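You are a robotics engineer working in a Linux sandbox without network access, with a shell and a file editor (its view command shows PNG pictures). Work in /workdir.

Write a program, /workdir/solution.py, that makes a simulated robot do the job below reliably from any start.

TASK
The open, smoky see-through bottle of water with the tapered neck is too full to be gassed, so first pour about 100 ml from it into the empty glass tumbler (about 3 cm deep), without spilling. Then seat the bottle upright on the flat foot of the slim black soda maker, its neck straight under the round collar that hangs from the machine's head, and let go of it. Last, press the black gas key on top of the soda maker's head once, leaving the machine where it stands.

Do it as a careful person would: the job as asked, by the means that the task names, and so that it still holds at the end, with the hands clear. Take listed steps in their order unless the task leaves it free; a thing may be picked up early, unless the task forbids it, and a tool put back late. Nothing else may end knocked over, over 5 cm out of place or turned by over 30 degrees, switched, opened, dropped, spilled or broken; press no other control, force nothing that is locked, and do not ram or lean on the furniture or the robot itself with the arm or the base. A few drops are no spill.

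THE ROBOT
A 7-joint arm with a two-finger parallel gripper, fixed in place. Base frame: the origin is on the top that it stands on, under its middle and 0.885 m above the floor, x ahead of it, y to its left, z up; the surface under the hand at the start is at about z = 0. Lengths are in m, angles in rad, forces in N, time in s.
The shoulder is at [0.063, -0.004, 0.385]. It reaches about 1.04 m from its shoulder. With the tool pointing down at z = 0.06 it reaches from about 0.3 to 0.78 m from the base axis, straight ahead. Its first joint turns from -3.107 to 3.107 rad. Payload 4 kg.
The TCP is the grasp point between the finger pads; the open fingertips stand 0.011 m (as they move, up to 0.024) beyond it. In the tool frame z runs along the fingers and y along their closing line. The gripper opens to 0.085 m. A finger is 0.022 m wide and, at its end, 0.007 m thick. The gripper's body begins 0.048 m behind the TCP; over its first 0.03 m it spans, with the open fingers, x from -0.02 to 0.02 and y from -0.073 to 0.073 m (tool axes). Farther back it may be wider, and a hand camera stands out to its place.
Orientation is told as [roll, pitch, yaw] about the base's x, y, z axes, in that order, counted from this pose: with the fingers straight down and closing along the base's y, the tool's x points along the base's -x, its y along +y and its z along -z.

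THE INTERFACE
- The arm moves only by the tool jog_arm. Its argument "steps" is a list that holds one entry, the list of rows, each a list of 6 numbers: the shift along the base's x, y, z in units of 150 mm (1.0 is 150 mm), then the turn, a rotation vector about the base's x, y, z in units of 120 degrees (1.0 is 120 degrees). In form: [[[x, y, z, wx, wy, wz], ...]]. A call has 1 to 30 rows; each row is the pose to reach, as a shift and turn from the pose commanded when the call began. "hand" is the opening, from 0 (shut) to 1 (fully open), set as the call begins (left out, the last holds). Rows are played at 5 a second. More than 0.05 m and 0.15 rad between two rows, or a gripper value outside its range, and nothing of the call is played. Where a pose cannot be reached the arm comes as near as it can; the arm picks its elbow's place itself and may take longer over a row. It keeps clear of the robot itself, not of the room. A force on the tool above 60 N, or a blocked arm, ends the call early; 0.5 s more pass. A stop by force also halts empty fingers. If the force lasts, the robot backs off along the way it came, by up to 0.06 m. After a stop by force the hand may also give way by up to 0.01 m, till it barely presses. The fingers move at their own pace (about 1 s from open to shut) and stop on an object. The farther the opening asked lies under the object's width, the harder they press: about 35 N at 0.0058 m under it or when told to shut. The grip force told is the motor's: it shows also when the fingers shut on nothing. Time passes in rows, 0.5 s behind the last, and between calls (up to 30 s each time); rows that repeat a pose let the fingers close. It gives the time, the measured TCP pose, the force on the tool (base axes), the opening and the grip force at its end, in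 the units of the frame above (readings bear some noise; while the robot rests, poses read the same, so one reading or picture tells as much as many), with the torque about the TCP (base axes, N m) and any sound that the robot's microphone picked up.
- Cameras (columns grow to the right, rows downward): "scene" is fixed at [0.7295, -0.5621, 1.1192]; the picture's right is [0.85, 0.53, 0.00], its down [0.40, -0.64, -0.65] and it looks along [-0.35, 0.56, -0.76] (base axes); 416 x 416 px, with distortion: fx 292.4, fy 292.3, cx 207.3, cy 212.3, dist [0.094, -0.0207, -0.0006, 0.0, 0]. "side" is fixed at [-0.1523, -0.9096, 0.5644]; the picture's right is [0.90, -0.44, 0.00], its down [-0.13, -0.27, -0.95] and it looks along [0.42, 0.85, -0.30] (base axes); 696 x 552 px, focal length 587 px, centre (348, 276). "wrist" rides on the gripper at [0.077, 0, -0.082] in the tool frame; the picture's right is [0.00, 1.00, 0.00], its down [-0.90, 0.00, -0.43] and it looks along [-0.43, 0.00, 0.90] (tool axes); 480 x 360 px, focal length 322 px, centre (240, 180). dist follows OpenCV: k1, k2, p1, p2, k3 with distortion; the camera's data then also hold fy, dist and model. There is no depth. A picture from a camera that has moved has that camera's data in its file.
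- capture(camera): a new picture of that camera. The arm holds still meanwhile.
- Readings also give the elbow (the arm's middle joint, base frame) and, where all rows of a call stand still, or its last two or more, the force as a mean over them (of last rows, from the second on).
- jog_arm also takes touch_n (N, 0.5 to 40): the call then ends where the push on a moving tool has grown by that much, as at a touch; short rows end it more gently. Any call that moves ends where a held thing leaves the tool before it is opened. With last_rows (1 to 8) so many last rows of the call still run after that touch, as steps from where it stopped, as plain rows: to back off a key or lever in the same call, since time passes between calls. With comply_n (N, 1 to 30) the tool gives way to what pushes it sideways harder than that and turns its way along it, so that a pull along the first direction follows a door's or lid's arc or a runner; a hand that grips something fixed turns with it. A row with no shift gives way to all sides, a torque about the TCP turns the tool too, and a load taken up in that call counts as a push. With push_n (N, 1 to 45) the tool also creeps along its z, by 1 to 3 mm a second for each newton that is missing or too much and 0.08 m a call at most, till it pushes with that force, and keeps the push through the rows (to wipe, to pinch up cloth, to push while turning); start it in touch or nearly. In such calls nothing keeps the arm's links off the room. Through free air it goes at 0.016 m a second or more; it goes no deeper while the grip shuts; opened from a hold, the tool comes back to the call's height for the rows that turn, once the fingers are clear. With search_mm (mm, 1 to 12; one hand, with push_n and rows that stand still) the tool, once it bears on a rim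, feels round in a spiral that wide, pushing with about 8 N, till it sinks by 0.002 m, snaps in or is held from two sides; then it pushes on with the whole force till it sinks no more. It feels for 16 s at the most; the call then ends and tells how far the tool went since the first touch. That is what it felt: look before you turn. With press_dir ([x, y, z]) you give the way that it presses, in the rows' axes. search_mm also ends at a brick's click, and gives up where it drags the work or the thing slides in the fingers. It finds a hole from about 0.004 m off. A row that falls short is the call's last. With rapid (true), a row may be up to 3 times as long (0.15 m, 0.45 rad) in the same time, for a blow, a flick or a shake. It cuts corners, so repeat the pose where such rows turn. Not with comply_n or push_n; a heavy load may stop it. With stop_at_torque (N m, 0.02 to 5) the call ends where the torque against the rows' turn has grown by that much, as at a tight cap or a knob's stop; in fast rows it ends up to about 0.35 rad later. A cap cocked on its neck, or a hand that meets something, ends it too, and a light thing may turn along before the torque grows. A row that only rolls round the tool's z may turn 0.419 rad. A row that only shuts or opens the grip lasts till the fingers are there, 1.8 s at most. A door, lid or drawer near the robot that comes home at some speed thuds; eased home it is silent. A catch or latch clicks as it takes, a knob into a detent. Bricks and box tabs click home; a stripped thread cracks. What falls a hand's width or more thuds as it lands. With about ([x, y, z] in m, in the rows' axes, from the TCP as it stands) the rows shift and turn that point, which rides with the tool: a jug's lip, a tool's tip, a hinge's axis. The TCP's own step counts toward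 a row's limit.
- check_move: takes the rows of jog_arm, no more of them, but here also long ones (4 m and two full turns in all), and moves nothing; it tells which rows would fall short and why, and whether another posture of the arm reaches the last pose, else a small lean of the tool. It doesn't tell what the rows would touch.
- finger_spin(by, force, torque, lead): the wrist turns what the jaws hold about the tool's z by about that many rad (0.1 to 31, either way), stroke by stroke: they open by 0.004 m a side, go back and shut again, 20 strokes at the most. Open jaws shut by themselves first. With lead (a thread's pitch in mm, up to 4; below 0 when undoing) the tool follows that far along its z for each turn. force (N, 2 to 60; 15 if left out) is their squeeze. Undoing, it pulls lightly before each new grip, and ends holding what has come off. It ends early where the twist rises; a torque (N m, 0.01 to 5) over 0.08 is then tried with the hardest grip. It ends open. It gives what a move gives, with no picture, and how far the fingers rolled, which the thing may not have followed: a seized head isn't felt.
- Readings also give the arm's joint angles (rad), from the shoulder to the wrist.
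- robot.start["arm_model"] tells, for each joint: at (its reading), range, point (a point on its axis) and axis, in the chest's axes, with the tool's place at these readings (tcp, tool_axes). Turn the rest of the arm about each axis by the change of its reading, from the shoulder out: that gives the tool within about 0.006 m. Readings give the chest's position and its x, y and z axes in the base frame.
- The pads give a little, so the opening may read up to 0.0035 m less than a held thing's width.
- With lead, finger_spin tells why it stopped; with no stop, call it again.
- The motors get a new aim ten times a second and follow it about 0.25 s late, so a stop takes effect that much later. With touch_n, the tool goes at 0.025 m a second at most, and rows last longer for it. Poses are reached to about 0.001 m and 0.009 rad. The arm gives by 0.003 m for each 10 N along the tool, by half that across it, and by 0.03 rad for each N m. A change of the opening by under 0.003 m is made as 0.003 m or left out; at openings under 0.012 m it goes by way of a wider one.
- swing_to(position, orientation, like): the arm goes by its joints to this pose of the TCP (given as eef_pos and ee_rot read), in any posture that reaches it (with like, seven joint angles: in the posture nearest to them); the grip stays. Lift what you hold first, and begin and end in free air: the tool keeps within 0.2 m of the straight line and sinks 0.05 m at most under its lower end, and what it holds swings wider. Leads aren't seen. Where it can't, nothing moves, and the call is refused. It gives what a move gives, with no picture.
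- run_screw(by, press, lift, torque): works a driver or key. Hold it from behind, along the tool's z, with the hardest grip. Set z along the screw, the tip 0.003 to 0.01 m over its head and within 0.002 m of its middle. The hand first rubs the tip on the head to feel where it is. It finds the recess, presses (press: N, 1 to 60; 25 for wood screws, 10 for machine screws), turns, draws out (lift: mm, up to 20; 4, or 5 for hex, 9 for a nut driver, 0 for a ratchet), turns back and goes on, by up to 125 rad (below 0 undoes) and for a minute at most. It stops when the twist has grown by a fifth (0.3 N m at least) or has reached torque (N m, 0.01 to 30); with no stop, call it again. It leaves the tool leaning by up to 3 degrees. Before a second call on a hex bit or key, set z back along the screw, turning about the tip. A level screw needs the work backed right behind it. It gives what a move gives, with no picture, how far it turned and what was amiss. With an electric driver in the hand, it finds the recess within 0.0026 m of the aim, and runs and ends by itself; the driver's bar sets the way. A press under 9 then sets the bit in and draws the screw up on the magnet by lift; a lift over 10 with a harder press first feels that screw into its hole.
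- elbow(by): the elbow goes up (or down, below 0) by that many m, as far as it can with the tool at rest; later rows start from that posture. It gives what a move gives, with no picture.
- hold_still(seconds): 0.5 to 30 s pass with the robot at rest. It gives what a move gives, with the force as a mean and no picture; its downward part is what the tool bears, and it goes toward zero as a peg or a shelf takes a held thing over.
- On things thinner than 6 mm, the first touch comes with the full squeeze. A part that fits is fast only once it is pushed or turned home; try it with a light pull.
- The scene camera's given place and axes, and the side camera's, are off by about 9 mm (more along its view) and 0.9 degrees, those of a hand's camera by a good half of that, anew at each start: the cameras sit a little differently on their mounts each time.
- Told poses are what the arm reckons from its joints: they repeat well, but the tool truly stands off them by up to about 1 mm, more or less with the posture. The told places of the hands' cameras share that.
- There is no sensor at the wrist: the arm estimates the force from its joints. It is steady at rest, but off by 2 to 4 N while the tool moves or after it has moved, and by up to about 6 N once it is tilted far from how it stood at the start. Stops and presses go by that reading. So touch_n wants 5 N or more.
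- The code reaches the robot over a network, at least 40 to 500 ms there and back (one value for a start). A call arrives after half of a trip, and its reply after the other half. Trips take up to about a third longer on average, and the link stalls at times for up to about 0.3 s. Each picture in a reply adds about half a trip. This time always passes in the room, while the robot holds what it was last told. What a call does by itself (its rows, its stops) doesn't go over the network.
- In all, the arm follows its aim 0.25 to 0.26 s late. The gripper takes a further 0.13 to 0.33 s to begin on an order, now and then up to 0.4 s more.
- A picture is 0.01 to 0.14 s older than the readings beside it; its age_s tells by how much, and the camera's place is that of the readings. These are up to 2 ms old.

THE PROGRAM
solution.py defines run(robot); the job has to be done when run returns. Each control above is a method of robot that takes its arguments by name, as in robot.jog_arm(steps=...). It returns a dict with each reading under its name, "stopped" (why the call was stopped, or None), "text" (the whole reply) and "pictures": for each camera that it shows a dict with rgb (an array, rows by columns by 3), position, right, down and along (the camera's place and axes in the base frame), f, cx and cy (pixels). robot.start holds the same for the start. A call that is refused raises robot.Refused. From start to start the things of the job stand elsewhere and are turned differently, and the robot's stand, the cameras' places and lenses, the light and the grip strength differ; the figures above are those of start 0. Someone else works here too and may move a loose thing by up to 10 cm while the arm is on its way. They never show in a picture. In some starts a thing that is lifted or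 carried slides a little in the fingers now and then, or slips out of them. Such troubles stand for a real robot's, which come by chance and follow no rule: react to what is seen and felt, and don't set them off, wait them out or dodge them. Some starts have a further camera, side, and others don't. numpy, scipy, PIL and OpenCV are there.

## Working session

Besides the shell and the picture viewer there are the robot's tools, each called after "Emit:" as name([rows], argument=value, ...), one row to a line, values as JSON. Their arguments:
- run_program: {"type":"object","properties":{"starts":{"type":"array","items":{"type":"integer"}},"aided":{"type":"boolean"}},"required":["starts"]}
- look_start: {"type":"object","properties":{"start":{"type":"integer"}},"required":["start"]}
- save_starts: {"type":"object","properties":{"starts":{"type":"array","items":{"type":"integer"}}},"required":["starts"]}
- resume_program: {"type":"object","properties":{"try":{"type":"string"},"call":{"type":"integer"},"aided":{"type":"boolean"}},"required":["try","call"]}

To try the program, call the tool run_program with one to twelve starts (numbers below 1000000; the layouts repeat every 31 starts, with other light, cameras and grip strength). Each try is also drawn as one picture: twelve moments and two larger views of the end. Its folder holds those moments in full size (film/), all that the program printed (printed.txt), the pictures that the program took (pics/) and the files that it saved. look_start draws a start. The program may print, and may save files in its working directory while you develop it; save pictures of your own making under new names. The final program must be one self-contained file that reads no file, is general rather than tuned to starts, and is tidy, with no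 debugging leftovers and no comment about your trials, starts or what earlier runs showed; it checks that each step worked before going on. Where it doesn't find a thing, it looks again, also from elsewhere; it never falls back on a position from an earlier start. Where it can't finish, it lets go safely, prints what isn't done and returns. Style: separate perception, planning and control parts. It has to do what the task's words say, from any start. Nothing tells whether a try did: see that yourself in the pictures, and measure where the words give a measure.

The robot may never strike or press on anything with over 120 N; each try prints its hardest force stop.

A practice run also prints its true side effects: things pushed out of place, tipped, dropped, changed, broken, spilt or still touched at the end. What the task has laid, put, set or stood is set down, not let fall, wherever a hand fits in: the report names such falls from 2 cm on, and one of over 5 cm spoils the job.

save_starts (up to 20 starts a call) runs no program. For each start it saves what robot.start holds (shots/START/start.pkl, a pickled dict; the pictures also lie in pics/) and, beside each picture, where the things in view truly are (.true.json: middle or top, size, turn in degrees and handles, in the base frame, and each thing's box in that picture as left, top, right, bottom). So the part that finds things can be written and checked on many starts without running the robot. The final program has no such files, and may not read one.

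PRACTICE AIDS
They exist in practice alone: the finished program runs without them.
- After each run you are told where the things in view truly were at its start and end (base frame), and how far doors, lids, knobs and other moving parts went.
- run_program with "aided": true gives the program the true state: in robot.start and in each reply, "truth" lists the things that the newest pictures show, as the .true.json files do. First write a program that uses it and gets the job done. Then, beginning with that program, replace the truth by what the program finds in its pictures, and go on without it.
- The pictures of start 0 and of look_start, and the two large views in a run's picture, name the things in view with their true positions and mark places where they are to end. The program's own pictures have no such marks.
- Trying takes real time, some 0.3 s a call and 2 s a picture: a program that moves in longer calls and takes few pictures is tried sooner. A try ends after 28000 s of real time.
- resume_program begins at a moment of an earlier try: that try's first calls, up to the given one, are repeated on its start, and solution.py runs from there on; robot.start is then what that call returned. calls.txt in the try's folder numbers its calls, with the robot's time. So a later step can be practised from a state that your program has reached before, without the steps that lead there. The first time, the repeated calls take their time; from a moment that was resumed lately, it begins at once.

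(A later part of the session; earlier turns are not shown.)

```bash
cd /workdir && cat src/c_see3.py src/e_motion.py src/f_look.py
```

```text
# Finding the things anywhere on the table.

# Level patches of the drinks station, as (height, x span, y span, weight): dark tops weigh
# more than zero, and the free room about them, through which the table or floor shows, less.
STATION_PATCHES = [(0.41, (-0.11, 0.13), (0.085, 0.31), 2.0), (0.41, (-0.2, -0.15), (0.0, 0.3), -0.5),
                   (0.41, (0.16, 0.2), (0.08, 0.45), -1.0), (0.41, (-0.1, 0.1), (-0.22, -0.16), -0.5),
                   (0.34, (-0.02, 0.11), (-0.02, 0.02), 1.0), (0.34, (-0.33, -0.13), (0.49, 0.64), 1.0),
                   (0.22, (-0.025, 0.035), (-0.14, -0.08), 1.0), (0.22, (-0.03, 0.08), (-0.2, -0.175), -0.7),
                   (0.0, (-0.05, 0.0), (-0.035, 0.035), 1.0), (0.0, (-0.03, 0.04), (-0.14, -0.08), 1.0),
                   (0.0, (-0.3, -0.1), (-0.18, 0.04), -1.5)]
CANISTER_BAY = (0.005, -0.111, 0.0)


def darkness_maps(views, z, step):
    """Per view, how dark a level plane looks, from -1 (like the table) to 1; NaN where unseen."""
    grid, bright = table_grid(step, z), np.percentile([view.rgb[..., 0] for view in views], 80)
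    return np.array([np.where(view.shows(grid), sample(np.clip((0.5 - view.rgb[..., 0] / bright) / 0.15, -1, 1),
                                                       view.project(grid)), np.nan) for view in views])


def station_outline(poses, eye):
    """The soda maker with its neighbours, the canister and the ice maker's lid."""
    bay = poses[:, :2] + (turn(poses[:, 2:] * UP) @ CANISTER_BAY)[:, :2]
    return joined(soda_maker_outline(poses, eye), canister_outline(bay, eye),
                  box_outline(poses, eye, (-0.1215, 0.1375), (0.072, 0.325), (0.41, 0.41), 0.0, ("front", "right", "back")))


def find_station(views, step=0.01):
    """The rough pose of the soda maker among its neighbours, or None."""
    layers, margin = {}, 80
    for z in {patch[0] for patch in STATION_PATCHES}:
        maps = darkness_maps(views, z, step)
        layers[z] = np.pad(np.float32(np.nansum(maps, 0) / (np.isfinite(maps).sum(0) + 0.3)), margin)
    grid, peaks = table_grid(step), []
    rows, columns = grid.shape[:2]
    for yaw in np.arange(-np.pi, np.pi, rad(4)):
        score = np.zeros((rows, columns), np.float32)
        for z, x, y, weight in STATION_PATCHES:
            probes = list(itertools.product(np.linspace(*x, 3), np.linspace(*y, 4), [0.0]))
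            for dx, dy, _ in np.rint(placed(probes, (0.0, 0.0, yaw)) / step).astype(int) + margin:
                score += weight / len(probes) * layers[z][dy:dy + rows, dx:dx + columns]
        peaks.append((score.max(), *grid.reshape(-1, 3)[score.argmax(), :2], yaw))
    fits = []
    while peaks and len(fits) < 4:
        pose = np.array(max(peaks)[1:])
        peaks = [peak for peak in peaks if abs(wrap(peak[3] - pose[2])) > 0.15]
        for width, spread in ((0.012, [0.012, 0.012, 0.04]), (0.005, [0.004, 0.004, 0.013])):
            poses = pose + np.array(list(itertools.product(range(-3, 4), repeat=3))) * spread
            scores = outline_scores(views, station_outline, poses, width)
            pose = poses[np.argmax(scores)]
        fits.append((scores.max(), *pose))
    score, *pose = max(fits)
    return fit_outline(views, station_outline, pose, reaches=(4, 3, 2))[0] if score > 0.33 else None


def search_near(views, outline, pose, solids, distance):
    """The best fit of a dark thing within that distance of a pose, and the share of its outline found."""
    shifts = np.arange(-distance, distance + 0.001, 0.007)
    poses = pose + np.array(list(itertools.product(*[shifts, shifts, rad(np.arange(-20, 21, 5))][:len(pose)])))
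    poses = poses[np.argsort(-outline_scores(views, outline, poses, 0.007))[:30]]
    return fit_outline(views, outline, poses[np.argmax(outline_scores(views, outline, poses, 0.007, solids))], solids)


def open_places(grid, solids, radius):
    """Where on the table a thing of this radius can stand within the arm's reach."""
    spots = grid * [1, 1, 0] + 0.01 * UP
    return (distance_to(list(solids) + STAND_SOLIDS, spots) > radius) & (np.linalg.norm(spots, axis=-1) < 0.9)


def best_places(places, scores, least, count=3):
    """The places with the highest scores that lie well apart."""
    chosen = []
    for k in np.argsort(-scores)[:2000]:
        if scores[k] > least and all(np.linalg.norm(places[k] - other) > 0.05 for other in chosen):
            chosen.append(places[k])
    return chosen[:count]


def bottle_candidates(views, solids, step=0.006):
    """Likely places of the bottle, the best first."""
    grid = table_grid(step)
    maps = np.concatenate([darkness_maps(views, z, step) for z in (0.03, 0.1)])
    dark = (np.nansum(maps, 0) > -0.4 * np.isfinite(maps).sum(0)) & open_places(grid, solids, BODY_RADIUS - 0.008)
    places = grid[dark][:, :2]
    if not len(places):
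        return []
    return best_places(places, outline_scores(views, bottle_outline, places, 0.007), 0.2)


def tumbler_candidates(views, solids, step=0.002):
    """Likely places of the tumbler, whose rim is a thin dark ring, the best first."""
    grid = table_grid(step, TUMBLER_HEIGHT - 0.001)
    offsets = np.rint(heading(rad(np.arange(0, 360, 7.5)))[:, :2] * RIM_RADIUS / step).astype(int).reshape(6, -1, 2)
    ridge, count = np.zeros(grid.shape[:2], np.float32), np.zeros(grid.shape[:2], np.float32)
    for view in views:
        size = 2 * int(1.0 / max(view.eye[2] - TUMBLER_HEIGHT, 0.2)) + 3
        closed = cv2.morphologyEx(view.grey, cv2.MORPH_CLOSE, np.ones((size, size)))
        shown = view.shows(grid) & (np.linalg.norm(grid - view.eye, axis=2) < 0.85)
        ridge += shown * sample(np.minimum((1 - view.grey / closed) / 0.25, 1), view.project(grid))
        count += shown
    ridge = ridge / np.maximum(count, 1)
    ridge = cv2.dilate(ridge, np.ones((2, 2))) - blur(ridge, 4)
    sectors = np.sort([np.mean([np.roll(ridge, (-dy, -dx), (0, 1)) for dx, dy in sector], 0) for sector in offsets], 0)
    free = open_places(grid, solids, TUMBLER_RADIUS - 0.008)
    return best_places(grid[free][:, :2], sectors[:5].mean(0)[free], 0.12)


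# ---------------------------------------------------------------------------
# Control: single motions
# ---------------------------------------------------------------------------

class Driver:
    """Sends motions to the robot and keeps its newest readings."""

    def __init__(self, robot):
        self.robot, self.arm, self.reading = robot, Arm(robot.start), robot.start

    @property
    def q(self):
        return np.array(self.reading["joint angles"])

    @property
    def tcp(self):
        return np.array(self.reading["eef_pos"])

    @property
    def axes(self):
        return Rotation.from_euler("xyz", self.reading["ee_rot"]).as_matrix() @ TOOL_DOWN

    @property
    def opening(self):
        return self.reading["opening"]

    @property
    def force(self):
        return np.array(self.reading.get("mean force", self.reading["contact_force"]))

    def _call(self, control, **arguments):
        try:
            self.reading = control(**arguments)
        except self.robot.Refused as refusal:
            raise Trouble(f"the robot refused a motion ({refusal})") from None
        return self.reading["stopped"]

    def swing(self, route):
        for q in swing_stops(self.arm, route):
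            tcp, tool = (part[0] for part in self.arm.forward(q)[:2])
            with warnings.catch_warnings():
                warnings.simplefilter("ignore")
                angles = Rotation.from_matrix(tool @ TOOL_DOWN).as_euler("xyz")
            stop = self._call(self.robot.swing_to, position=tcp.tolist(), orientation=angles.tolist(),
                              like=q.tolist())
            if stop:
                raise Trouble(f"a swing was stopped ({stop})")

    def play(self, position, axes, **options):
        """Plays poses as the rows of one call. Returns why the robot stopped early, or None."""
        rows = np.hstack([(position - self.tcp) / 0.15, rotvec_of(axes @ self.axes.T) / rad(120)])
        return self._call(self.robot.jog_arm, steps=[rows.tolist()], **options)

    def glide(self, position, axes, speed=0.12, spin=0.45, **options):
        """Moves on through the poses, easing in and out. Returns why the robot stopped early, or None."""
        position = np.vstack([self.tcp, position])
        turns = Rotation.from_matrix(np.concatenate([self.axes[None], np.reshape(axes, (-1, 3, 3))]))
        times = np.r_[0, np.cumsum(1e-6 + np.maximum(np.linalg.norm(np.diff(position, axis=0), axis=1) / speed,
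                                                     (turns[1:] * turns[:-1].inv()).magnitude() / spin))]
        ends = np.linspace(0, times[-1], int(times[-1] / 3.7) + 2)
        for begin, end in zip(ends, ends[1:]):
            rows = int((end - begin) * np.pi / 2 / 0.2) + 1
            at = np.minimum(begin + (end - begin) * np.sin(np.pi / 2 * np.arange(1, rows + 1) / rows) ** 2, end)
            stop = self.play(np.column_stack([np.interp(at, times, axis) for axis in position.T]),
                             Slerp(times, turns)(at).as_matrix(), **options)
            if stop:
                return stop
        return None

    def set_opening(self, width):
        self._call(self.robot.jog_arm, steps=[[[0.0] * 6]], hand=float(np.clip(width / FULL_OPENING, 0, 1)))

    def wait(self, seconds):
        self._call(self.robot.hold_still, seconds=seconds)

    def picture(self, camera="wrist"):
        return self.robot.capture(camera=camera)["pictures"][camera]


# ---------------------------------------------------------------------------
# Control: looking
# ---------------------------------------------------------------------------

# Rounds of high views, as (azimuth, pitch, roll) of the tool in degrees.
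SURVEYS = [[(65, 68, 0), (65, 33, 0), (38, 40, 20), (15, 68, 0), (10, 33, 0), (-40, 68, 0)],
           [(-85, 60, 0), (-35, 35, 0), (-10, 55, -25), (40, 68, 0), (50, 50, -25), (100, 55, 0)],
           [(135, 55, 0), (100, 30, 0), (25, 50, 0), (-70, 35, 0), (-130, 55, 0)]]
ALL_ROUND = rad(np.arange(-180.0, 180.0, 15.0))


class Looker:
    """Moves the open hand's camera about and keeps the scene up to date."""

    def __init__(self, driver, rng):
        self.driver, self.rng, self.scene = driver, rng, Scene()
        self.pictures, self.mount, self.rounds = [], None, 0
        self.overview, self.sightings = [], []

    def view(self):
        self.pictures.append(self.driver.picture())
        return View(self.pictures[-1]).set_mount(self.mount)

    def calibrate(self):
        self.mount = calibrate_mount(self.pictures[:12], self.mount)

    def survey(self):
        """Takes a new round of views from high over everything."""
        driver, pictures = self.driver, []
        space = Space(driver.arm, UNSEEN_SOLIDS if self.scene.station is None else self.scene.solids_but())
        for azimuth, pitch, roll in rad(SURVEYS[self.rounds % len(SURVEYS)]):
            out = np.array([0.0, 0.04, 0.08, 0.12])
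            position = [0.06, 0.0, 0.56] + (0.66 - 0.27 * pitch + out)[:, None] * heading(azimuth)
            try:
                route, _ = route_to_any(space, driver.q, position, tool_axes(azimuth + 0 * out, pitch, roll),
                                        self.rng, 5 * out)
            except Trouble:
                continue
            driver.swing(route)
            pictures.append(driver.picture())
        self.rounds += 1
        self.pictures += pictures
        self.calibrate()
        self.overview = [View(picture).set_mount(self.mount) for picture in pictures]

    def look_at(self, name, outline, pose, height, azimuths, dips, distances, doubtful=()):
        """A view of a thing's supposed pose, from where little of its outline is hidden."""
        driver = self.driver
        position, axes = camera_poses(on_table(pose, height), azimuths, rad(dips), distances)
        others, hidden = self.scene.solids_but(name) + STAND_SOLIDS + BASE_COLUMN, []
        for eye in position + axes @ CAMERA_PLACE:
            points = outline(pose[None], eye)[0][0]
            sight = eye + np.linspace(0.0, 0.98, 25)[:, None, None] * (points - eye)
            hidden.append((distance_to(others, sight) < 0.003).any(0).mean())
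        space = Space(driver.arm, self.scene.solids_but() + list(doubtful))
        route, _ = route_to_any(space, driver.q, position, axes, self.rng,
                                5 * np.array(hidden) + self.rng.normal(0, 0.1, len(hidden)))
        driver.swing(route)
        return self.view()

    def find_all(self):
        views = []
        for _ in SURVEYS:
            self.survey()
            views += self.overview
            pose = find_station(views)
            if pose is not None:
                break
        else:
            raise Trouble("the soda maker was not found")
        self.overview = views
        self.scene = Scene(pose, pose, placed(CANISTER_BAY, pose)[:2])
        self.find_bottle()
        self.find_tumbler()

    def _search(self, name, candidates, close_view, locate):
        """Looks closely at the likely places of a loose thing; first where it stood last, then all over."""
        last = getattr(self.scene, name)
        for attempt in range(4):
            if attempt == 0 and last is not None:
                places = [last]
            else:
                if attempt:
                    self.survey()
                places = candidates(self.overview, self.scene.solids_but(name) + unfit_ground(self.scene.station))
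            for place in places:
                for _ in range(2):
                    setattr(self.scene, name, place)
                    try:
                        view = close_view(place)
                    except Trouble:
                        break
                    if locate(view):
                        return
                    seen = candidates([view], self.scene.solids_but(name) + unfit_ground(self.scene.station))
                    if not seen:
                        break
                    place = seen[0]
            setattr(self.scene, name, last)
        raise Trouble(f"the {name} was not found standing on the table")

    def find_bottle(self):
        def close_view(place):
            return self.look_at("bottle", bottle_outline, place, 0.11, ALL_ROUND, (42, 52), (0.33, 0.38),
                                [post(place, 0.12, (0.0, 0.2))])
        self._search("bottle", bottle_candidates, close_view, self.locate_bottle)

    def find_tumbler(self):
        def close_view(place):
            return self.look_at("tumbler", tumbler_outline, place, 0.08, ALL_ROUND, (55, 68), (0.3, 0.36),
                                [post(self.scene.bottle, 0.1, (0.0, 0.2))])
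        self._search("tumbler", tumbler_candidates, close_view, self.locate_tumbler)

    def locate_bottle(self, view):
        """Refines the bottle's place in a close view. Tells whether it is there."""
        view = view.relative_to(self.scene.ground(self.scene.bottle) * UP, np.eye(3))
        place, share = search_near([view], bottle_outline, self.scene.bottle,
                                   self.scene.solids_but("bottle", "tumbler", "maker"), 0.021)
        if share < 0.45 or water_level([(view, place)]) is None:
            return False
        self.scene.bottle = place
        self.sightings.append((view, place))
        return True

    def locate_tumbler(self, view):
        """Refines the tumbler's place in a close view. Tells whether it is there."""
        place, share = fit_outline([view], tumbler_outline, self.scene.tumbler, self.scene.solids_but("tumbler"),
                                   line=True)
        if share < 0.55:
            return False
        self.scene.tumbler = place
        return True

    def has_tumbler_in(self, view):
        rim = tumbler_outline(self.scene.tumbler[None], view.eye)[0][0]
        return view.shows(rim, self.scene.solids_but("tumbler")).mean() > 0.85

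    def find_maker(self):
        """Refines the poses of the soda maker and the canister beside it in close views."""
        scene, views = self.scene, []
        for dips in ((40, 46, 52), (58, 64, 70), (35, 45, 55, 65)):
            try:
                views.append(self.look_at("maker", soda_maker_outline, scene.maker, 0.13,
                                          scene.maker[2] + rad(np.arange(0, 26, 5)), dips, (0.38, 0.44, 0.5)))
            except Trouble:
                continue
            maker, share = fit_outline(views, soda_maker_outline, scene.maker, scene.solids_but("maker"))
            if share < 0.55:
                maker, share = search_near(views, soda_maker_outline, scene.maker, scene.solids_but("maker"), 0.1)
            if share >= 0.55:
                break
        else:
            raise Trouble("the soda maker was not found from close by")
        scene.maker = maker
        for distance in (0.007, 0.11):
            canister, share = search_near(views, canister_outline, scene.canister, scene.solids_but("canister"), distance)
            if share > 0.5:
                scene.canister = canister
                return

    def water(self):
        """The volume in the bottle, from the views since it was last poured from."""
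        level = water_level(self.sightings)
        if level is None:
            self.sightings = []
            self.find_bottle()
            level = water_level(self.sightings)
        return water_volume(level)

    def held_shift(self, grip):
        """How the bottle has shifted from this grip."""
        view = View(self.driver.picture(), open_hand=False).set_mount(self.mount)
        return find_held(view.relative_to(*grip.frame(self.driver.tcp, self.driver.axes)), grip.height)
```

```bash
cd /workdir && cat src/d_plan.py
```

```text
# ---------------------------------------------------------------------------
# Planning
# ---------------------------------------------------------------------------

class Arm:
    """Kinematics, for many postures at once."""

    def __init__(self, start):
        model, chest = start["arm_model"], np.array(start["chest position"])
        self.at = np.array(model["at"])
        self.low, self.high = np.array(model["range"]).T
        self.points = np.array(model["point"]) + chest
        self.axes = unit(np.array(model["axis"]))
        self.tcp = np.array(model["tcp"]) + chest
        self.tool = turn(rotvec_of(np.array(model["tool_axes"]).T))
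        self.cross = np.cross(np.eye(3), self.axes[:, None])

    def forward(self, q):
        """The TCP, the tool's axes, and a point and the direction of each joint's axis."""
        change = np.atleast_2d(q) - self.at
        count = len(change)
        rot, shift = np.tile(np.eye(3), (count, 1, 1)), np.zeros((count, 3))
        points, axes = np.empty((count, 7, 3)), np.empty((count, 7, 3))
        for i, cross in enumerate(self.cross):
            points[:, i], axes[:, i] = rot @ self.points[i] + shift, rot @ self.axes[i]
            angle = change[:, i, None, None]
            rot = rot @ (np.eye(3) + np.sin(angle) * cross + (1 - np.cos(angle)) * (cross @ cross))
            shift = points[:, i] - rot @ self.points[i]
        return rot @ self.tcp + shift, rot @ self.tool, points, axes

    def follow(self, q, position, axes, rounds=3):
        """Reaches poses by the least joint motion, as the robot's own jog does."""
        q = np.atleast_2d(q)
        for _ in range(rounds):
            tcp, tool, points, joints = self.forward(q)
            jacobian = np.concatenate([np.cross(joints, tcp[:, None] - points), joints], 2)
            error = np.concatenate([position - tcp, rotvec_of(axes @ tool.transpose(0, 2, 1))], 1)
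            gram = jacobian.transpose(0, 2, 1) @ jacobian + 1e-4 * np.eye(6)
            step = (jacobian @ np.linalg.solve(gram, error[..., None]))[..., 0]
            q = q + step * np.minimum(1.0, 0.5 / (np.abs(step).max(1, keepdims=True) + 1e-9))
        return q, np.linalg.norm(error, axis=1) < 2e-3

    def solve(self, position, axes, rng, tries):
        """Postures for each of the poses, and the number of the pose that each one reaches."""
        which = np.repeat(np.arange(len(position)), tries)
        wrist = position[which] - 0.31 * axes[which, :, 2]
        seeds = rng.normal([0, 0.7, 0, 1.7, 0, 0, 0], [0, 0.4, 0.9, 0.3, 1.0, 0.9, 1.0], (len(which), 7))
        seeds[:, 0] = np.arctan2(wrist[:, 1], wrist[:, 0] - self.points[0, 0]) + 0.7 * seeds[:, 2]
        q, reached = self.follow(seeds, position[which], axes[which], rounds=18)
        q = wrap(q)
        good = reached & (self.room(q) > 0.12)
        return q[good], which[good]

    def room(self, q):
        """How far the joints are from their ends; the straight elbow counts as one."""
        ends = np.minimum(q - self.low, self.high - q)
        return np.minimum(ends.min(-1), q[..., 3] - 0.25)


def distance_to(solids, points):
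    """Signed distance from each point to the nearest of the solids."""
    x, y, z = (points[..., i].astype(np.float32) for i in range(3))
    nearest = np.full(x.shape, 9.0, np.float32)
    for cx, cy, yaw, half_x, half_y, rounding, bottom, top in np.array(solids, np.float32).reshape(-1, 8):
        dx, dy = x - cx, y - cy
        a = np.abs(dx * np.cos(yaw) + dy * np.sin(yaw)) - half_x
        b = np.abs(dy * np.cos(yaw) - dx * np.sin(yaw)) - half_y
        level = np.hypot(np.maximum(a, 0), np.maximum(b, 0)) + np.minimum(np.maximum(a, b), 0) - rounding
        height = np.maximum(bottom - z, z - top)
        outside = np.hypot(np.maximum(level, 0), np.maximum(height, 0))
        nearest = np.minimum(nearest, outside + np.minimum(np.maximum(level, height), 0))
    return nearest


@dataclass
class Space:
    """What a motion has to keep clear of.

    The hand is meant to come close to the `taken` solids and its load to the `served` ones;
    the `ground` solids count for the load alone.
    """
    arm: Arm
    solids: list
    opening: float = FULL_OPENING
    load: np.ndarray = field(default_factory=lambda: np.zeros((0, 4)))
    taken: list = field(default_factory=list)
    served: list = field(default_factory=list)
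    ground: list = field(default_factory=list)

    def gaps(self, q):
        """The least gaps of the hand, the load and the arm; the arm's count 0.015 m less."""
        tcp, tool, points, _ = self.arm.forward(q)
        shoulder, upper_arm = points[:, 1, None], (points[:, 3] - points[:, 1])[:, None]
        fixed, gaps = self.solids + STAND_SOLIDS, []
        for balls, solids, floor in ((hand_balls(self.opening), self.served, 0.0), (self.load, self.ground, -1.0)):
            centres = tcp[:, None] + balls[:, :3] @ tool.transpose(0, 2, 1)
            share = np.clip(((centres - shoulder) * upper_arm).sum(2) / (upper_arm ** 2).sum(2), 0, 1)
            gap = np.min([distance_to(fixed + BASE_COLUMN + solids, centres), centres[..., 2] - floor,
                          np.linalg.norm(centres - shoulder - share[..., None] * upper_arm, axis=2) - 0.062], 0)
            gaps.append((gap - balls[:, 3]).min(1, initial=1.0))
        for a, b, balls, own in ((1, 3, UPPER_ARM, []), (3, 5, FOREARM, BASE_COLUMN)):
            share, radius = np.array(balls).T
            centres = points[:, a, None] + share[:, None] * (points[:, b] - points[:, a])[:, None]
            gap = np.minimum(distance_to(fixed + self.taken + self.served + own, centres), centres[..., 2])
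            gaps.append((gap - radius).min(1) - 0.015)
        return np.array(gaps)

    def clearance(self, q):
        return self.gaps(q).min(0)

    def track(self, q, position, axes, least=0.008):
        """Follows paths (n, steps) from n postures. Gives the last postures and each path's risk."""
        q, alive, worst = q.copy(), np.arange(len(q)), np.zeros((5, len(q)))
        risk = np.full(len(q), np.inf)
        least = np.minimum(least, self.gaps(q) - 0.002) if len(q) else least
        for step in range(position.shape[1]):
            if not len(alive):
                break
            before = q[alive]
            q[alive], reached = self.arm.follow(before, position[alive, step], axes[alive, step])
            gaps, room = self.gaps(q[alive]), self.arm.room(q[alive])
            now = np.vstack([np.exp(-gaps / 0.015), np.exp(-room / 0.12) * 3]) * 4
            worst[:, alive] = np.maximum(worst[:, alive], now) + now / position.shape[1]
            smooth = np.abs(q[alive] - before).max(1) < 0.45
            alive = alive[reached & smooth & (gaps > least[:, alive]).all(0) & (room > 0.1)]
        risk[alive] = worst[:, alive].sum(0)
        return q, risk


def joint_line(a, b, step=0.04):
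    return np.linspace(a, b, int(np.abs(b - a).max() / step) + 2)


def joint_route(space, start, goal, rng, margin=0.035):
    """Postures that lead from start to goal by straight, free joint motions, or None."""
    at_start, at_goal = space.clearance(np.array([start, goal]))

    def free(a, b):
        line = joint_line(a, b)
        wanted = np.minimum(margin, np.minimum(at_start - 0.004 + 0.04 * np.abs(line - start).max(1),
                                               at_goal - 0.004 + 0.04 * np.abs(line - goal).max(1)))
        return bool((space.clearance(line) > wanted).all())

    def grow(tree, toward, reach):
        nearest = int(np.argmin([np.linalg.norm(node - toward) for node, _ in tree]))
        way = toward - tree[nearest][0]
        node = tree[nearest][0] + way * min(1.0, reach / (np.linalg.norm(way) + 1e-9))
        if not free(tree[nearest][0], node):
            return None
        tree.append((node, nearest))
        return node

    def branch(tree):
        nodes, index = [], len(tree) - 1
        while index is not None:
            nodes.append(tree[index][0])
            index = tree[index][1]
        return nodes

    if free(start, goal):
        return [start, goal]
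    trees = [[(start, None)], [(goal, None)]]
    for round_ in range(1500):
        one, other = trees[round_ % 2], trees[1 - round_ % 2]
        sample = start + rng.random() * (goal - start) + rng.normal(0, 0.4 + round_ / 700, 7)
        node = grow(one, np.clip(sample, space.arm.low + 0.15, space.arm.high - 0.15), 0.7)
        if node is not None and grow(other, node, np.inf) is not None:
            break
    else:
        return None
    route = branch(trees[0])[::-1] + branch(trees[1])[1:]
    for _ in range(40):
        dense = np.vstack([joint_line(a, b, 0.2)[:-1] for a, b in zip(route, route[1:])] + [goal])
        corners = [k for k, q in enumerate(dense) if any(np.array_equal(q, node) for node in route)]
        i, j = np.sort(rng.choice(len(dense), 2, replace=False))
        if any(i < k < j for k in corners) and free(dense[i], dense[j]):
            route = [dense[k] for k in sorted({i, j, *corners}) if not i < k < j]
    return route


def swing_stops(arm, route):
    """Cuts a route into swings so short that the robot takes each one straight."""
    def pieces(a, b):
        tcp = arm.forward(np.linspace(a, b, 9))[0]
        bow = np.linalg.norm(tcp - np.linspace(tcp[0], tcp[-1], 9), axis=1).max()
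        sag = min(tcp[0, 2], tcp[-1, 2]) - tcp[:, 2].min()
        if bow < 0.08 and sag < 0.02 and np.abs(b - a).max() < 1.6:
            return [b]
        return pieces(a, (a + b) / 2) + pieces((a + b) / 2, b)
    return [stop for a, b in zip(route, route[1:]) for stop in pieces(a, b)]


def camera_poses(target, azimuths, dips, distances):
    """Tool poses from which the hand's camera looks at the target."""
    azimuth, dip, distance = np.array(list(itertools.product(azimuths, dips, distances))).T
    axes = tool_axes(azimuth, dip - CAMERA_DIP)
    return target - distance[:, None] * tool_axes(azimuth, dip)[..., 2] - axes @ CAMERA_PLACE, axes


def route_to_any(space, start, position, axes, rng, cost=0.0, margin=0.03):
    """A route to the handiest of these tool poses, and that pose's number."""
    q, which = space.arm.solve(position, axes, rng, max(6, 200 // len(position)))
    near, reached = space.arm.follow(np.tile(start, (len(position), 1)), position, axes, rounds=25)
    reached &= space.arm.room(near) > 0.12
    q, which = np.vstack([q, near[reached]]), np.r_[which, np.flatnonzero(reached)]
    if len(q):
        gap = space.clearance(q)
        price = (np.broadcast_to(cost, len(position))[which] + 0.15 * np.linalg.norm(q - start, axis=1)
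                 + 0.1 * np.abs(q[:, [2, 4, 6]]).sum(1) - 10 * np.minimum(gap, 0.07)
                 - 2 * np.minimum(space.arm.room(q), 0.35))
        for k in [k for k in np.argsort(price) if gap[k] > margin][:3]:
            route = joint_route(space, start, q[k], rng)
            if route is not None:
                return route, which[k]
    raise Trouble("no free way to that pose")


# Handling the bottle. A place is (x, y, height of its base, azimuth of the hand).

CARRY_HEIGHT = 0.015
APPROACH = 0.11
POUR_DISTANCE = 0.12
SEAT_RUN = 0.115
RELEASE_OPENING = 0.081


@dataclass(frozen=True)
class Grip:
    """A hold on the upright bottle: the TCP's height on it, the hand's pitch, and how far its axis lies ahead."""
    height: float
    pitch: float
    ahead: float = 0.008

    def poses(self, places):
        azimuth = places[..., 3]
        return places[..., :3] + self.height * UP - self.ahead * heading(azimuth), tool_axes(azimuth, self.pitch)

    def frame(self, tcp, tool):
        """The middle of the held bottle's base, and its axes."""
        axes = tool @ tool_axes(0.0, self.pitch).T
        return tcp + axes @ [self.ahead, 0.0, -self.height], axes

    def place(self, tcp, tool):
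        base, axes = self.frame(tcp, tool)
        return np.r_[base, np.arctan2(axes[1, 0], axes[0, 0])]

    def shifted(self, shift):
        return Grip(self.height - shift[2], self.pitch - shift[3], self.ahead + shift[0])

    def space(self, arm, scene, *served):
        """The space for the hand with the bottle in it."""
        z = np.array([0.02, 0.05, 0.08, 0.11, 0.135, 0.16, 0.185, 0.21])
        centres = np.c_[np.full(len(z), self.ahead), np.zeros(len(z)), z - self.height] @ tool_axes(0.0, self.pitch)
        return Space(arm, scene.solids_but("bottle", *served), RELEASE_OPENING,
                     np.c_[centres, bottle_radius(z) + 0.003], served=scene.solids(*served),
                     ground=[] if served else unfit_ground(scene.station))


POURING_GRIP = Grip(0.083, rad(13))  # at the tilted bottle's centre of mass
CARRYING_GRIP = Grip(0.1, rad(18))  # keeps the wrist above the tumbler


def backed_off(places, distances):
    """For each place, the places that lie so far back along the hand's azimuth."""
    back = np.pad(heading(places[..., 3]), [(0, 0)] * (places.ndim - 1) + [(0, 1)])
    return places[..., None, :] - np.asarray(distances)[:, None] * back[..., None, :]


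def at_height(places, z):
    return places * [1, 1, 0, 1] + [0, 0, z, 0]


@dataclass
class Starts:
    """Ways to take the bottle: postures before and at the grasp, the lifted bottle's places, their risks."""
    before: np.ndarray
    holding: np.ndarray
    places: np.ndarray
    risks: np.ndarray


@dataclass
class Goals:
    """Places to carry the bottle to in a grip, and the tool's path that follows at each through its own space."""
    grip: Grip
    places: np.ndarray
    costs: np.ndarray
    position: np.ndarray
    axes: np.ndarray
    space: Space
    least: float = 0.008
    risks: np.ndarray = None

    def rated(self, rng):
        """The goals with the least risk of each one's path in any posture."""
        q, which = self.space.arm.solve(self.position[:, 0], self.axes[:, 0], rng, max(6, 600 // len(self.places)))
        free = self.space.clearance(q) > self.least
        risks = np.full(len(self.places), np.inf)
        np.minimum.at(risks, which[free], self.follow(q[free], which[free]))
        return replace(self, risks=risks)

    def follow(self, q, which):
        return self.space.track(q, self.position[which], self.axes[which], self.least)[1]


@dataclass
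class Carry:
    """The posture before the grasp (None: as the arm stands), the grip, and the places to carry the bottle through."""
    before: np.ndarray
    grip: Grip
    places: np.ndarray
    cost: float

    @property
    def span(self):
        return np.linalg.norm(np.ptp(self.places[:, :2], axis=0))


def grasp_starts(arm, scene, grip, q, rng, azimuth=None):
    """All ways to take the standing bottle; with an azimuth, only the way on from posture q."""
    anew = azimuth is None
    azimuth = np.arange(-np.pi, np.pi, rad(5)) if anew else np.array([azimuth])
    places = np.c_[np.tile(on_table(scene.bottle), (len(azimuth), 1)), azimuth]
    position, axes = grip.poses(backed_off(places, np.linspace(APPROACH, 0.0, 6)))
    space = Space(arm, scene.solids_but("bottle"), taken=scene.solids("bottle"))
    before, which = arm.solve(position[:, 0], axes[:, 0], rng, 24) if anew else (q[None], np.array([0]))
    if anew:
        free = space.clearance(before) > 0.012
        before, which = before[free], which[free]
    holding, risks = space.track(before, position[which], axes[which], least=0.005)
    risks += 0.15 * np.linalg.norm(before - q, axis=1)
    good = np.isfinite(risks)
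    return Starts(before[good], holding[good], at_height(places[which[good]], CARRY_HEIGHT), risks[good])


def plan_carry(space, starts, goals, rng, samples=900):
    """The least risky way from one of the starts to one of the goals, low over the table; None if there is none."""
    if not len(starts.places) or not np.isfinite(goals.risks).any():
        return None
    ways = goals.places - starts.places[:, None]
    ways[..., 3] = wrap(ways[..., 3])
    prior = (starts.risks[:, None] + goals.risks + goals.costs + 0.7 * np.abs(ways[..., 3])
             + 2 * np.linalg.norm(ways[..., :2], axis=2)).ravel()
    best, share = None, np.linspace(0.0, 1.0, 33)[:, None]
    for warmth in (0.5, 1.2, 3.0, 6.0):
        weight = np.exp((prior.min() - prior) / warmth)
        start, goal = np.divmod(rng.choice(len(prior), samples, p=weight / weight.sum()), len(goals.places))
        bows = rng.normal(0, [0.1, 0.1, 0.0, 0.35], (2, samples, 4)) * rng.uniform(-0.3, 1.5, (samples, 1)).clip(0)
        places = (starts.places[start, None] + share * ways[start, goal][:, None]
                  + np.sin(np.pi * share) * bows[0][:, None] + 0.3 * np.sin(2 * np.pi * share) * bows[1][:, None])
        q, costs = space.track(starts.holding[start], *goals.grip.poses(places))
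        on = np.flatnonzero(np.isfinite(costs))
        costs[on] += goals.follow(q[on], goal[on])
        costs += (starts.risks[start] + goals.costs[goal]
                  + np.linalg.norm(np.diff(places, axis=1) * [4, 4, 4, 0.8], axis=2).sum(1))
        k = int(np.argmin(costs))
        if np.isfinite(costs[k]) and (best is None or costs[k] < best.cost):
            best = Carry(starts.before[start[k]], goals.grip, places[k], costs[k])
        if best is not None and best.cost < prior.min() + 2.5 + 2 * warmth:
            break
    return best


def staging_goals(arm, scene, goals, rng, count=400):
    """Places at or near the handiest of the goals, where the bottle can stand to be taken anew from any side."""
    total = goals.risks + goals.costs
    weight = (1 + total - total.min()) ** -2.0
    which = rng.choice(len(total), count, p=weight / weight.sum())
    offsets = rng.normal(0, 1, (count, 2)) * rng.choice([0.0, 0.0, 0.04, 0.12], (count, 1))
    turns = rng.uniform(-np.pi, np.pi, count) * np.sqrt(rng.random(count))
    places = goals.places[which] + np.c_[offsets, np.zeros(count), turns]
    return Goals(CARRYING_GRIP, places, total[which] + 40 * np.linalg.norm(offsets, axis=1) + 0.5 * np.abs(turns),
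                 *CARRYING_GRIP.poses(backed_off(at_height(places, 0.0), np.linspace(0.0, APPROACH, 5))),
                 Space(arm, scene.solids_but("bottle"))).rated(rng)


# Pouring.

def water_volume(level):
    z = np.linspace(BOTTLE_WALL, level, 200)
    return 1e6 * np.pi * np.mean((bottle_radius(z) - BOTTLE_WALL) ** 2) * np.ptp(z)


def kept_volume(tilt):
    """What stays in the bottle at this tilt."""
    z = np.linspace(BOTTLE_WALL, BOTTLE_HEIGHT, 400)
    radius = bottle_radius(z) - BOTTLE_WALL
    shore = np.clip((radius[-1] - (BOTTLE_HEIGHT - z) / np.tan(tilt)) / radius, -1, 1)
    return 1e6 * np.mean(radius ** 2 * (np.arccos(shore) - shore * np.sqrt(1 - shore ** 2))) * np.ptp(z)


def tilt_keeping(volume):
    return brentq(lambda tilt: kept_volume(tilt) - np.clip(volume, 200, 640), rad(5), rad(95))


def pour_poses(grip, places, tumbler, tilts):
    """The tool's poses while the bottle tilts from its places till its lip is over the tumbler."""
    ahead, tilts = unit((on_table(tumbler) - places[:, :3]) * [1, 1, 0])[:, None], np.asarray(tilts)
    spin = turn((np.cross(UP, ahead) * tilts[:, None]).reshape(-1, 3)).reshape(len(places), -1, 3, 3)
    share = np.sin(np.pi / 2 * np.minimum(tilts / rad(55), 1.0))[:, None]
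    upright_lip = places[:, None, :3] + NECK_RADIUS * ahead + BOTTLE_HEIGHT * UP
    lip = (1 - share) * upright_lip + share * (on_table(tumbler) + 0.004 * ahead)
    over_table = CARRY_HEIGHT + BOTTLE_HEIGHT * np.cos(tilts) + (BODY_RADIUS - NECK_RADIUS) * np.sin(tilts)
    lip[..., 2] = np.maximum(over_table, TUMBLER_HEIGHT + 0.022 + 0.055 * np.cos(tilts))
    tcp, tool = grip.poses(places)
    return lip + (spin @ (tcp[:, None] - upright_lip)[..., None])[..., 0], spin @ tool[:, None]


def pour_goals(arm, scene, rng):
    """Places beside the tumbler. Best is to tilt sideways, so that the bottle lies on the lower finger."""
    sides = rad([-90, -75, -60, -45, -30, 30, 45, 60, 75, 90])
    toward, side = np.array(list(itertools.product(np.arange(-np.pi, np.pi, rad(7.5)), sides))).T
    places = np.c_[on_table(scene.tumbler, CARRY_HEIGHT) - POUR_DISTANCE * heading(toward), toward - side]
    moves = (POURING_GRIP.poses(backed_off(at_height(places, 0.0), np.linspace(APPROACH, 0.0, 4))),
             pour_poses(POURING_GRIP, places, scene.tumbler, rad(np.arange(0, 88, 6.2))))
    standing = distance_to(unfit_ground(scene.station), places[:, :3]) > BODY_RADIUS + 0.015
    return Goals(POURING_GRIP, places, np.where(standing, 6 * (np.pi / 2 - np.abs(side)), np.inf),
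                 *(np.concatenate(parts, 1) for parts in zip(*moves)),
                 POURING_GRIP.space(arm, scene, "tumbler")).rated(rng)


# Seating the bottle and pressing the key.

def seat_places(maker, azimuth, runs):
    """Places so far short of the seat: high enough for the foot's edge, then low enough for the collar."""
    places = on_table(maker) - np.asarray(runs)[:, None] * heading(maker[2])
    places[:, 2] = FOOT_TOP + np.interp(runs, [0.05, 0.08], [0.004, 0.009])
    return np.c_[places, np.full(len(places), azimuth)]


def seat_goals(arm, scene, rng):
    """Places before the soda maker's foot, from which the hand passes best between the machine's neighbours."""
    ways = np.array([seat_places(scene.maker, azimuth, np.linspace(SEAT_RUN, 0.0, 12))
                     for azimuth in scene.maker[2] + rad(np.arange(-4.0, 16.0, 0.5))])
    position, axes = CARRYING_GRIP.poses(ways)
    balls = hand_balls(RELEASE_OPENING)
    centres = position[:, -1, None] + balls[:, :3] @ axes[:, -1].transpose(0, 2, 1)
    gaps = np.minimum((distance_to(scene.solids_but("bottle"), centres) - balls[:, 3]).min(1), 0.01)
    return Goals(CARRYING_GRIP, at_height(ways[:, 0], CARRY_HEIGHT), 3000 * (gaps.max() - gaps), position, axes,
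                 CARRYING_GRIP.space(arm, scene, "maker"), max(gaps.max() - 0.003, -0.006)).rated(rng)


def key_poses(maker, heights):
    """Tool poses (n, heights) whose shut fingertips' lowest edge lies so high over the gas key, and their costs."""
    azimuth, pitch = np.array(list(itertools.product(maker[2] + rad(np.arange(-10, 91, 10)),
                                                     rad([30, 40, 50, 60, 70])))).T
    axes = np.repeat(tool_axes(azimuth, pitch)[:, None], len(heights), 1)
    return placed(KEY_TOP, maker) + np.asarray(heights)[:, None] * UP - axes @ SHUT_TIP, axes, np.abs(pitch - rad(55))
```

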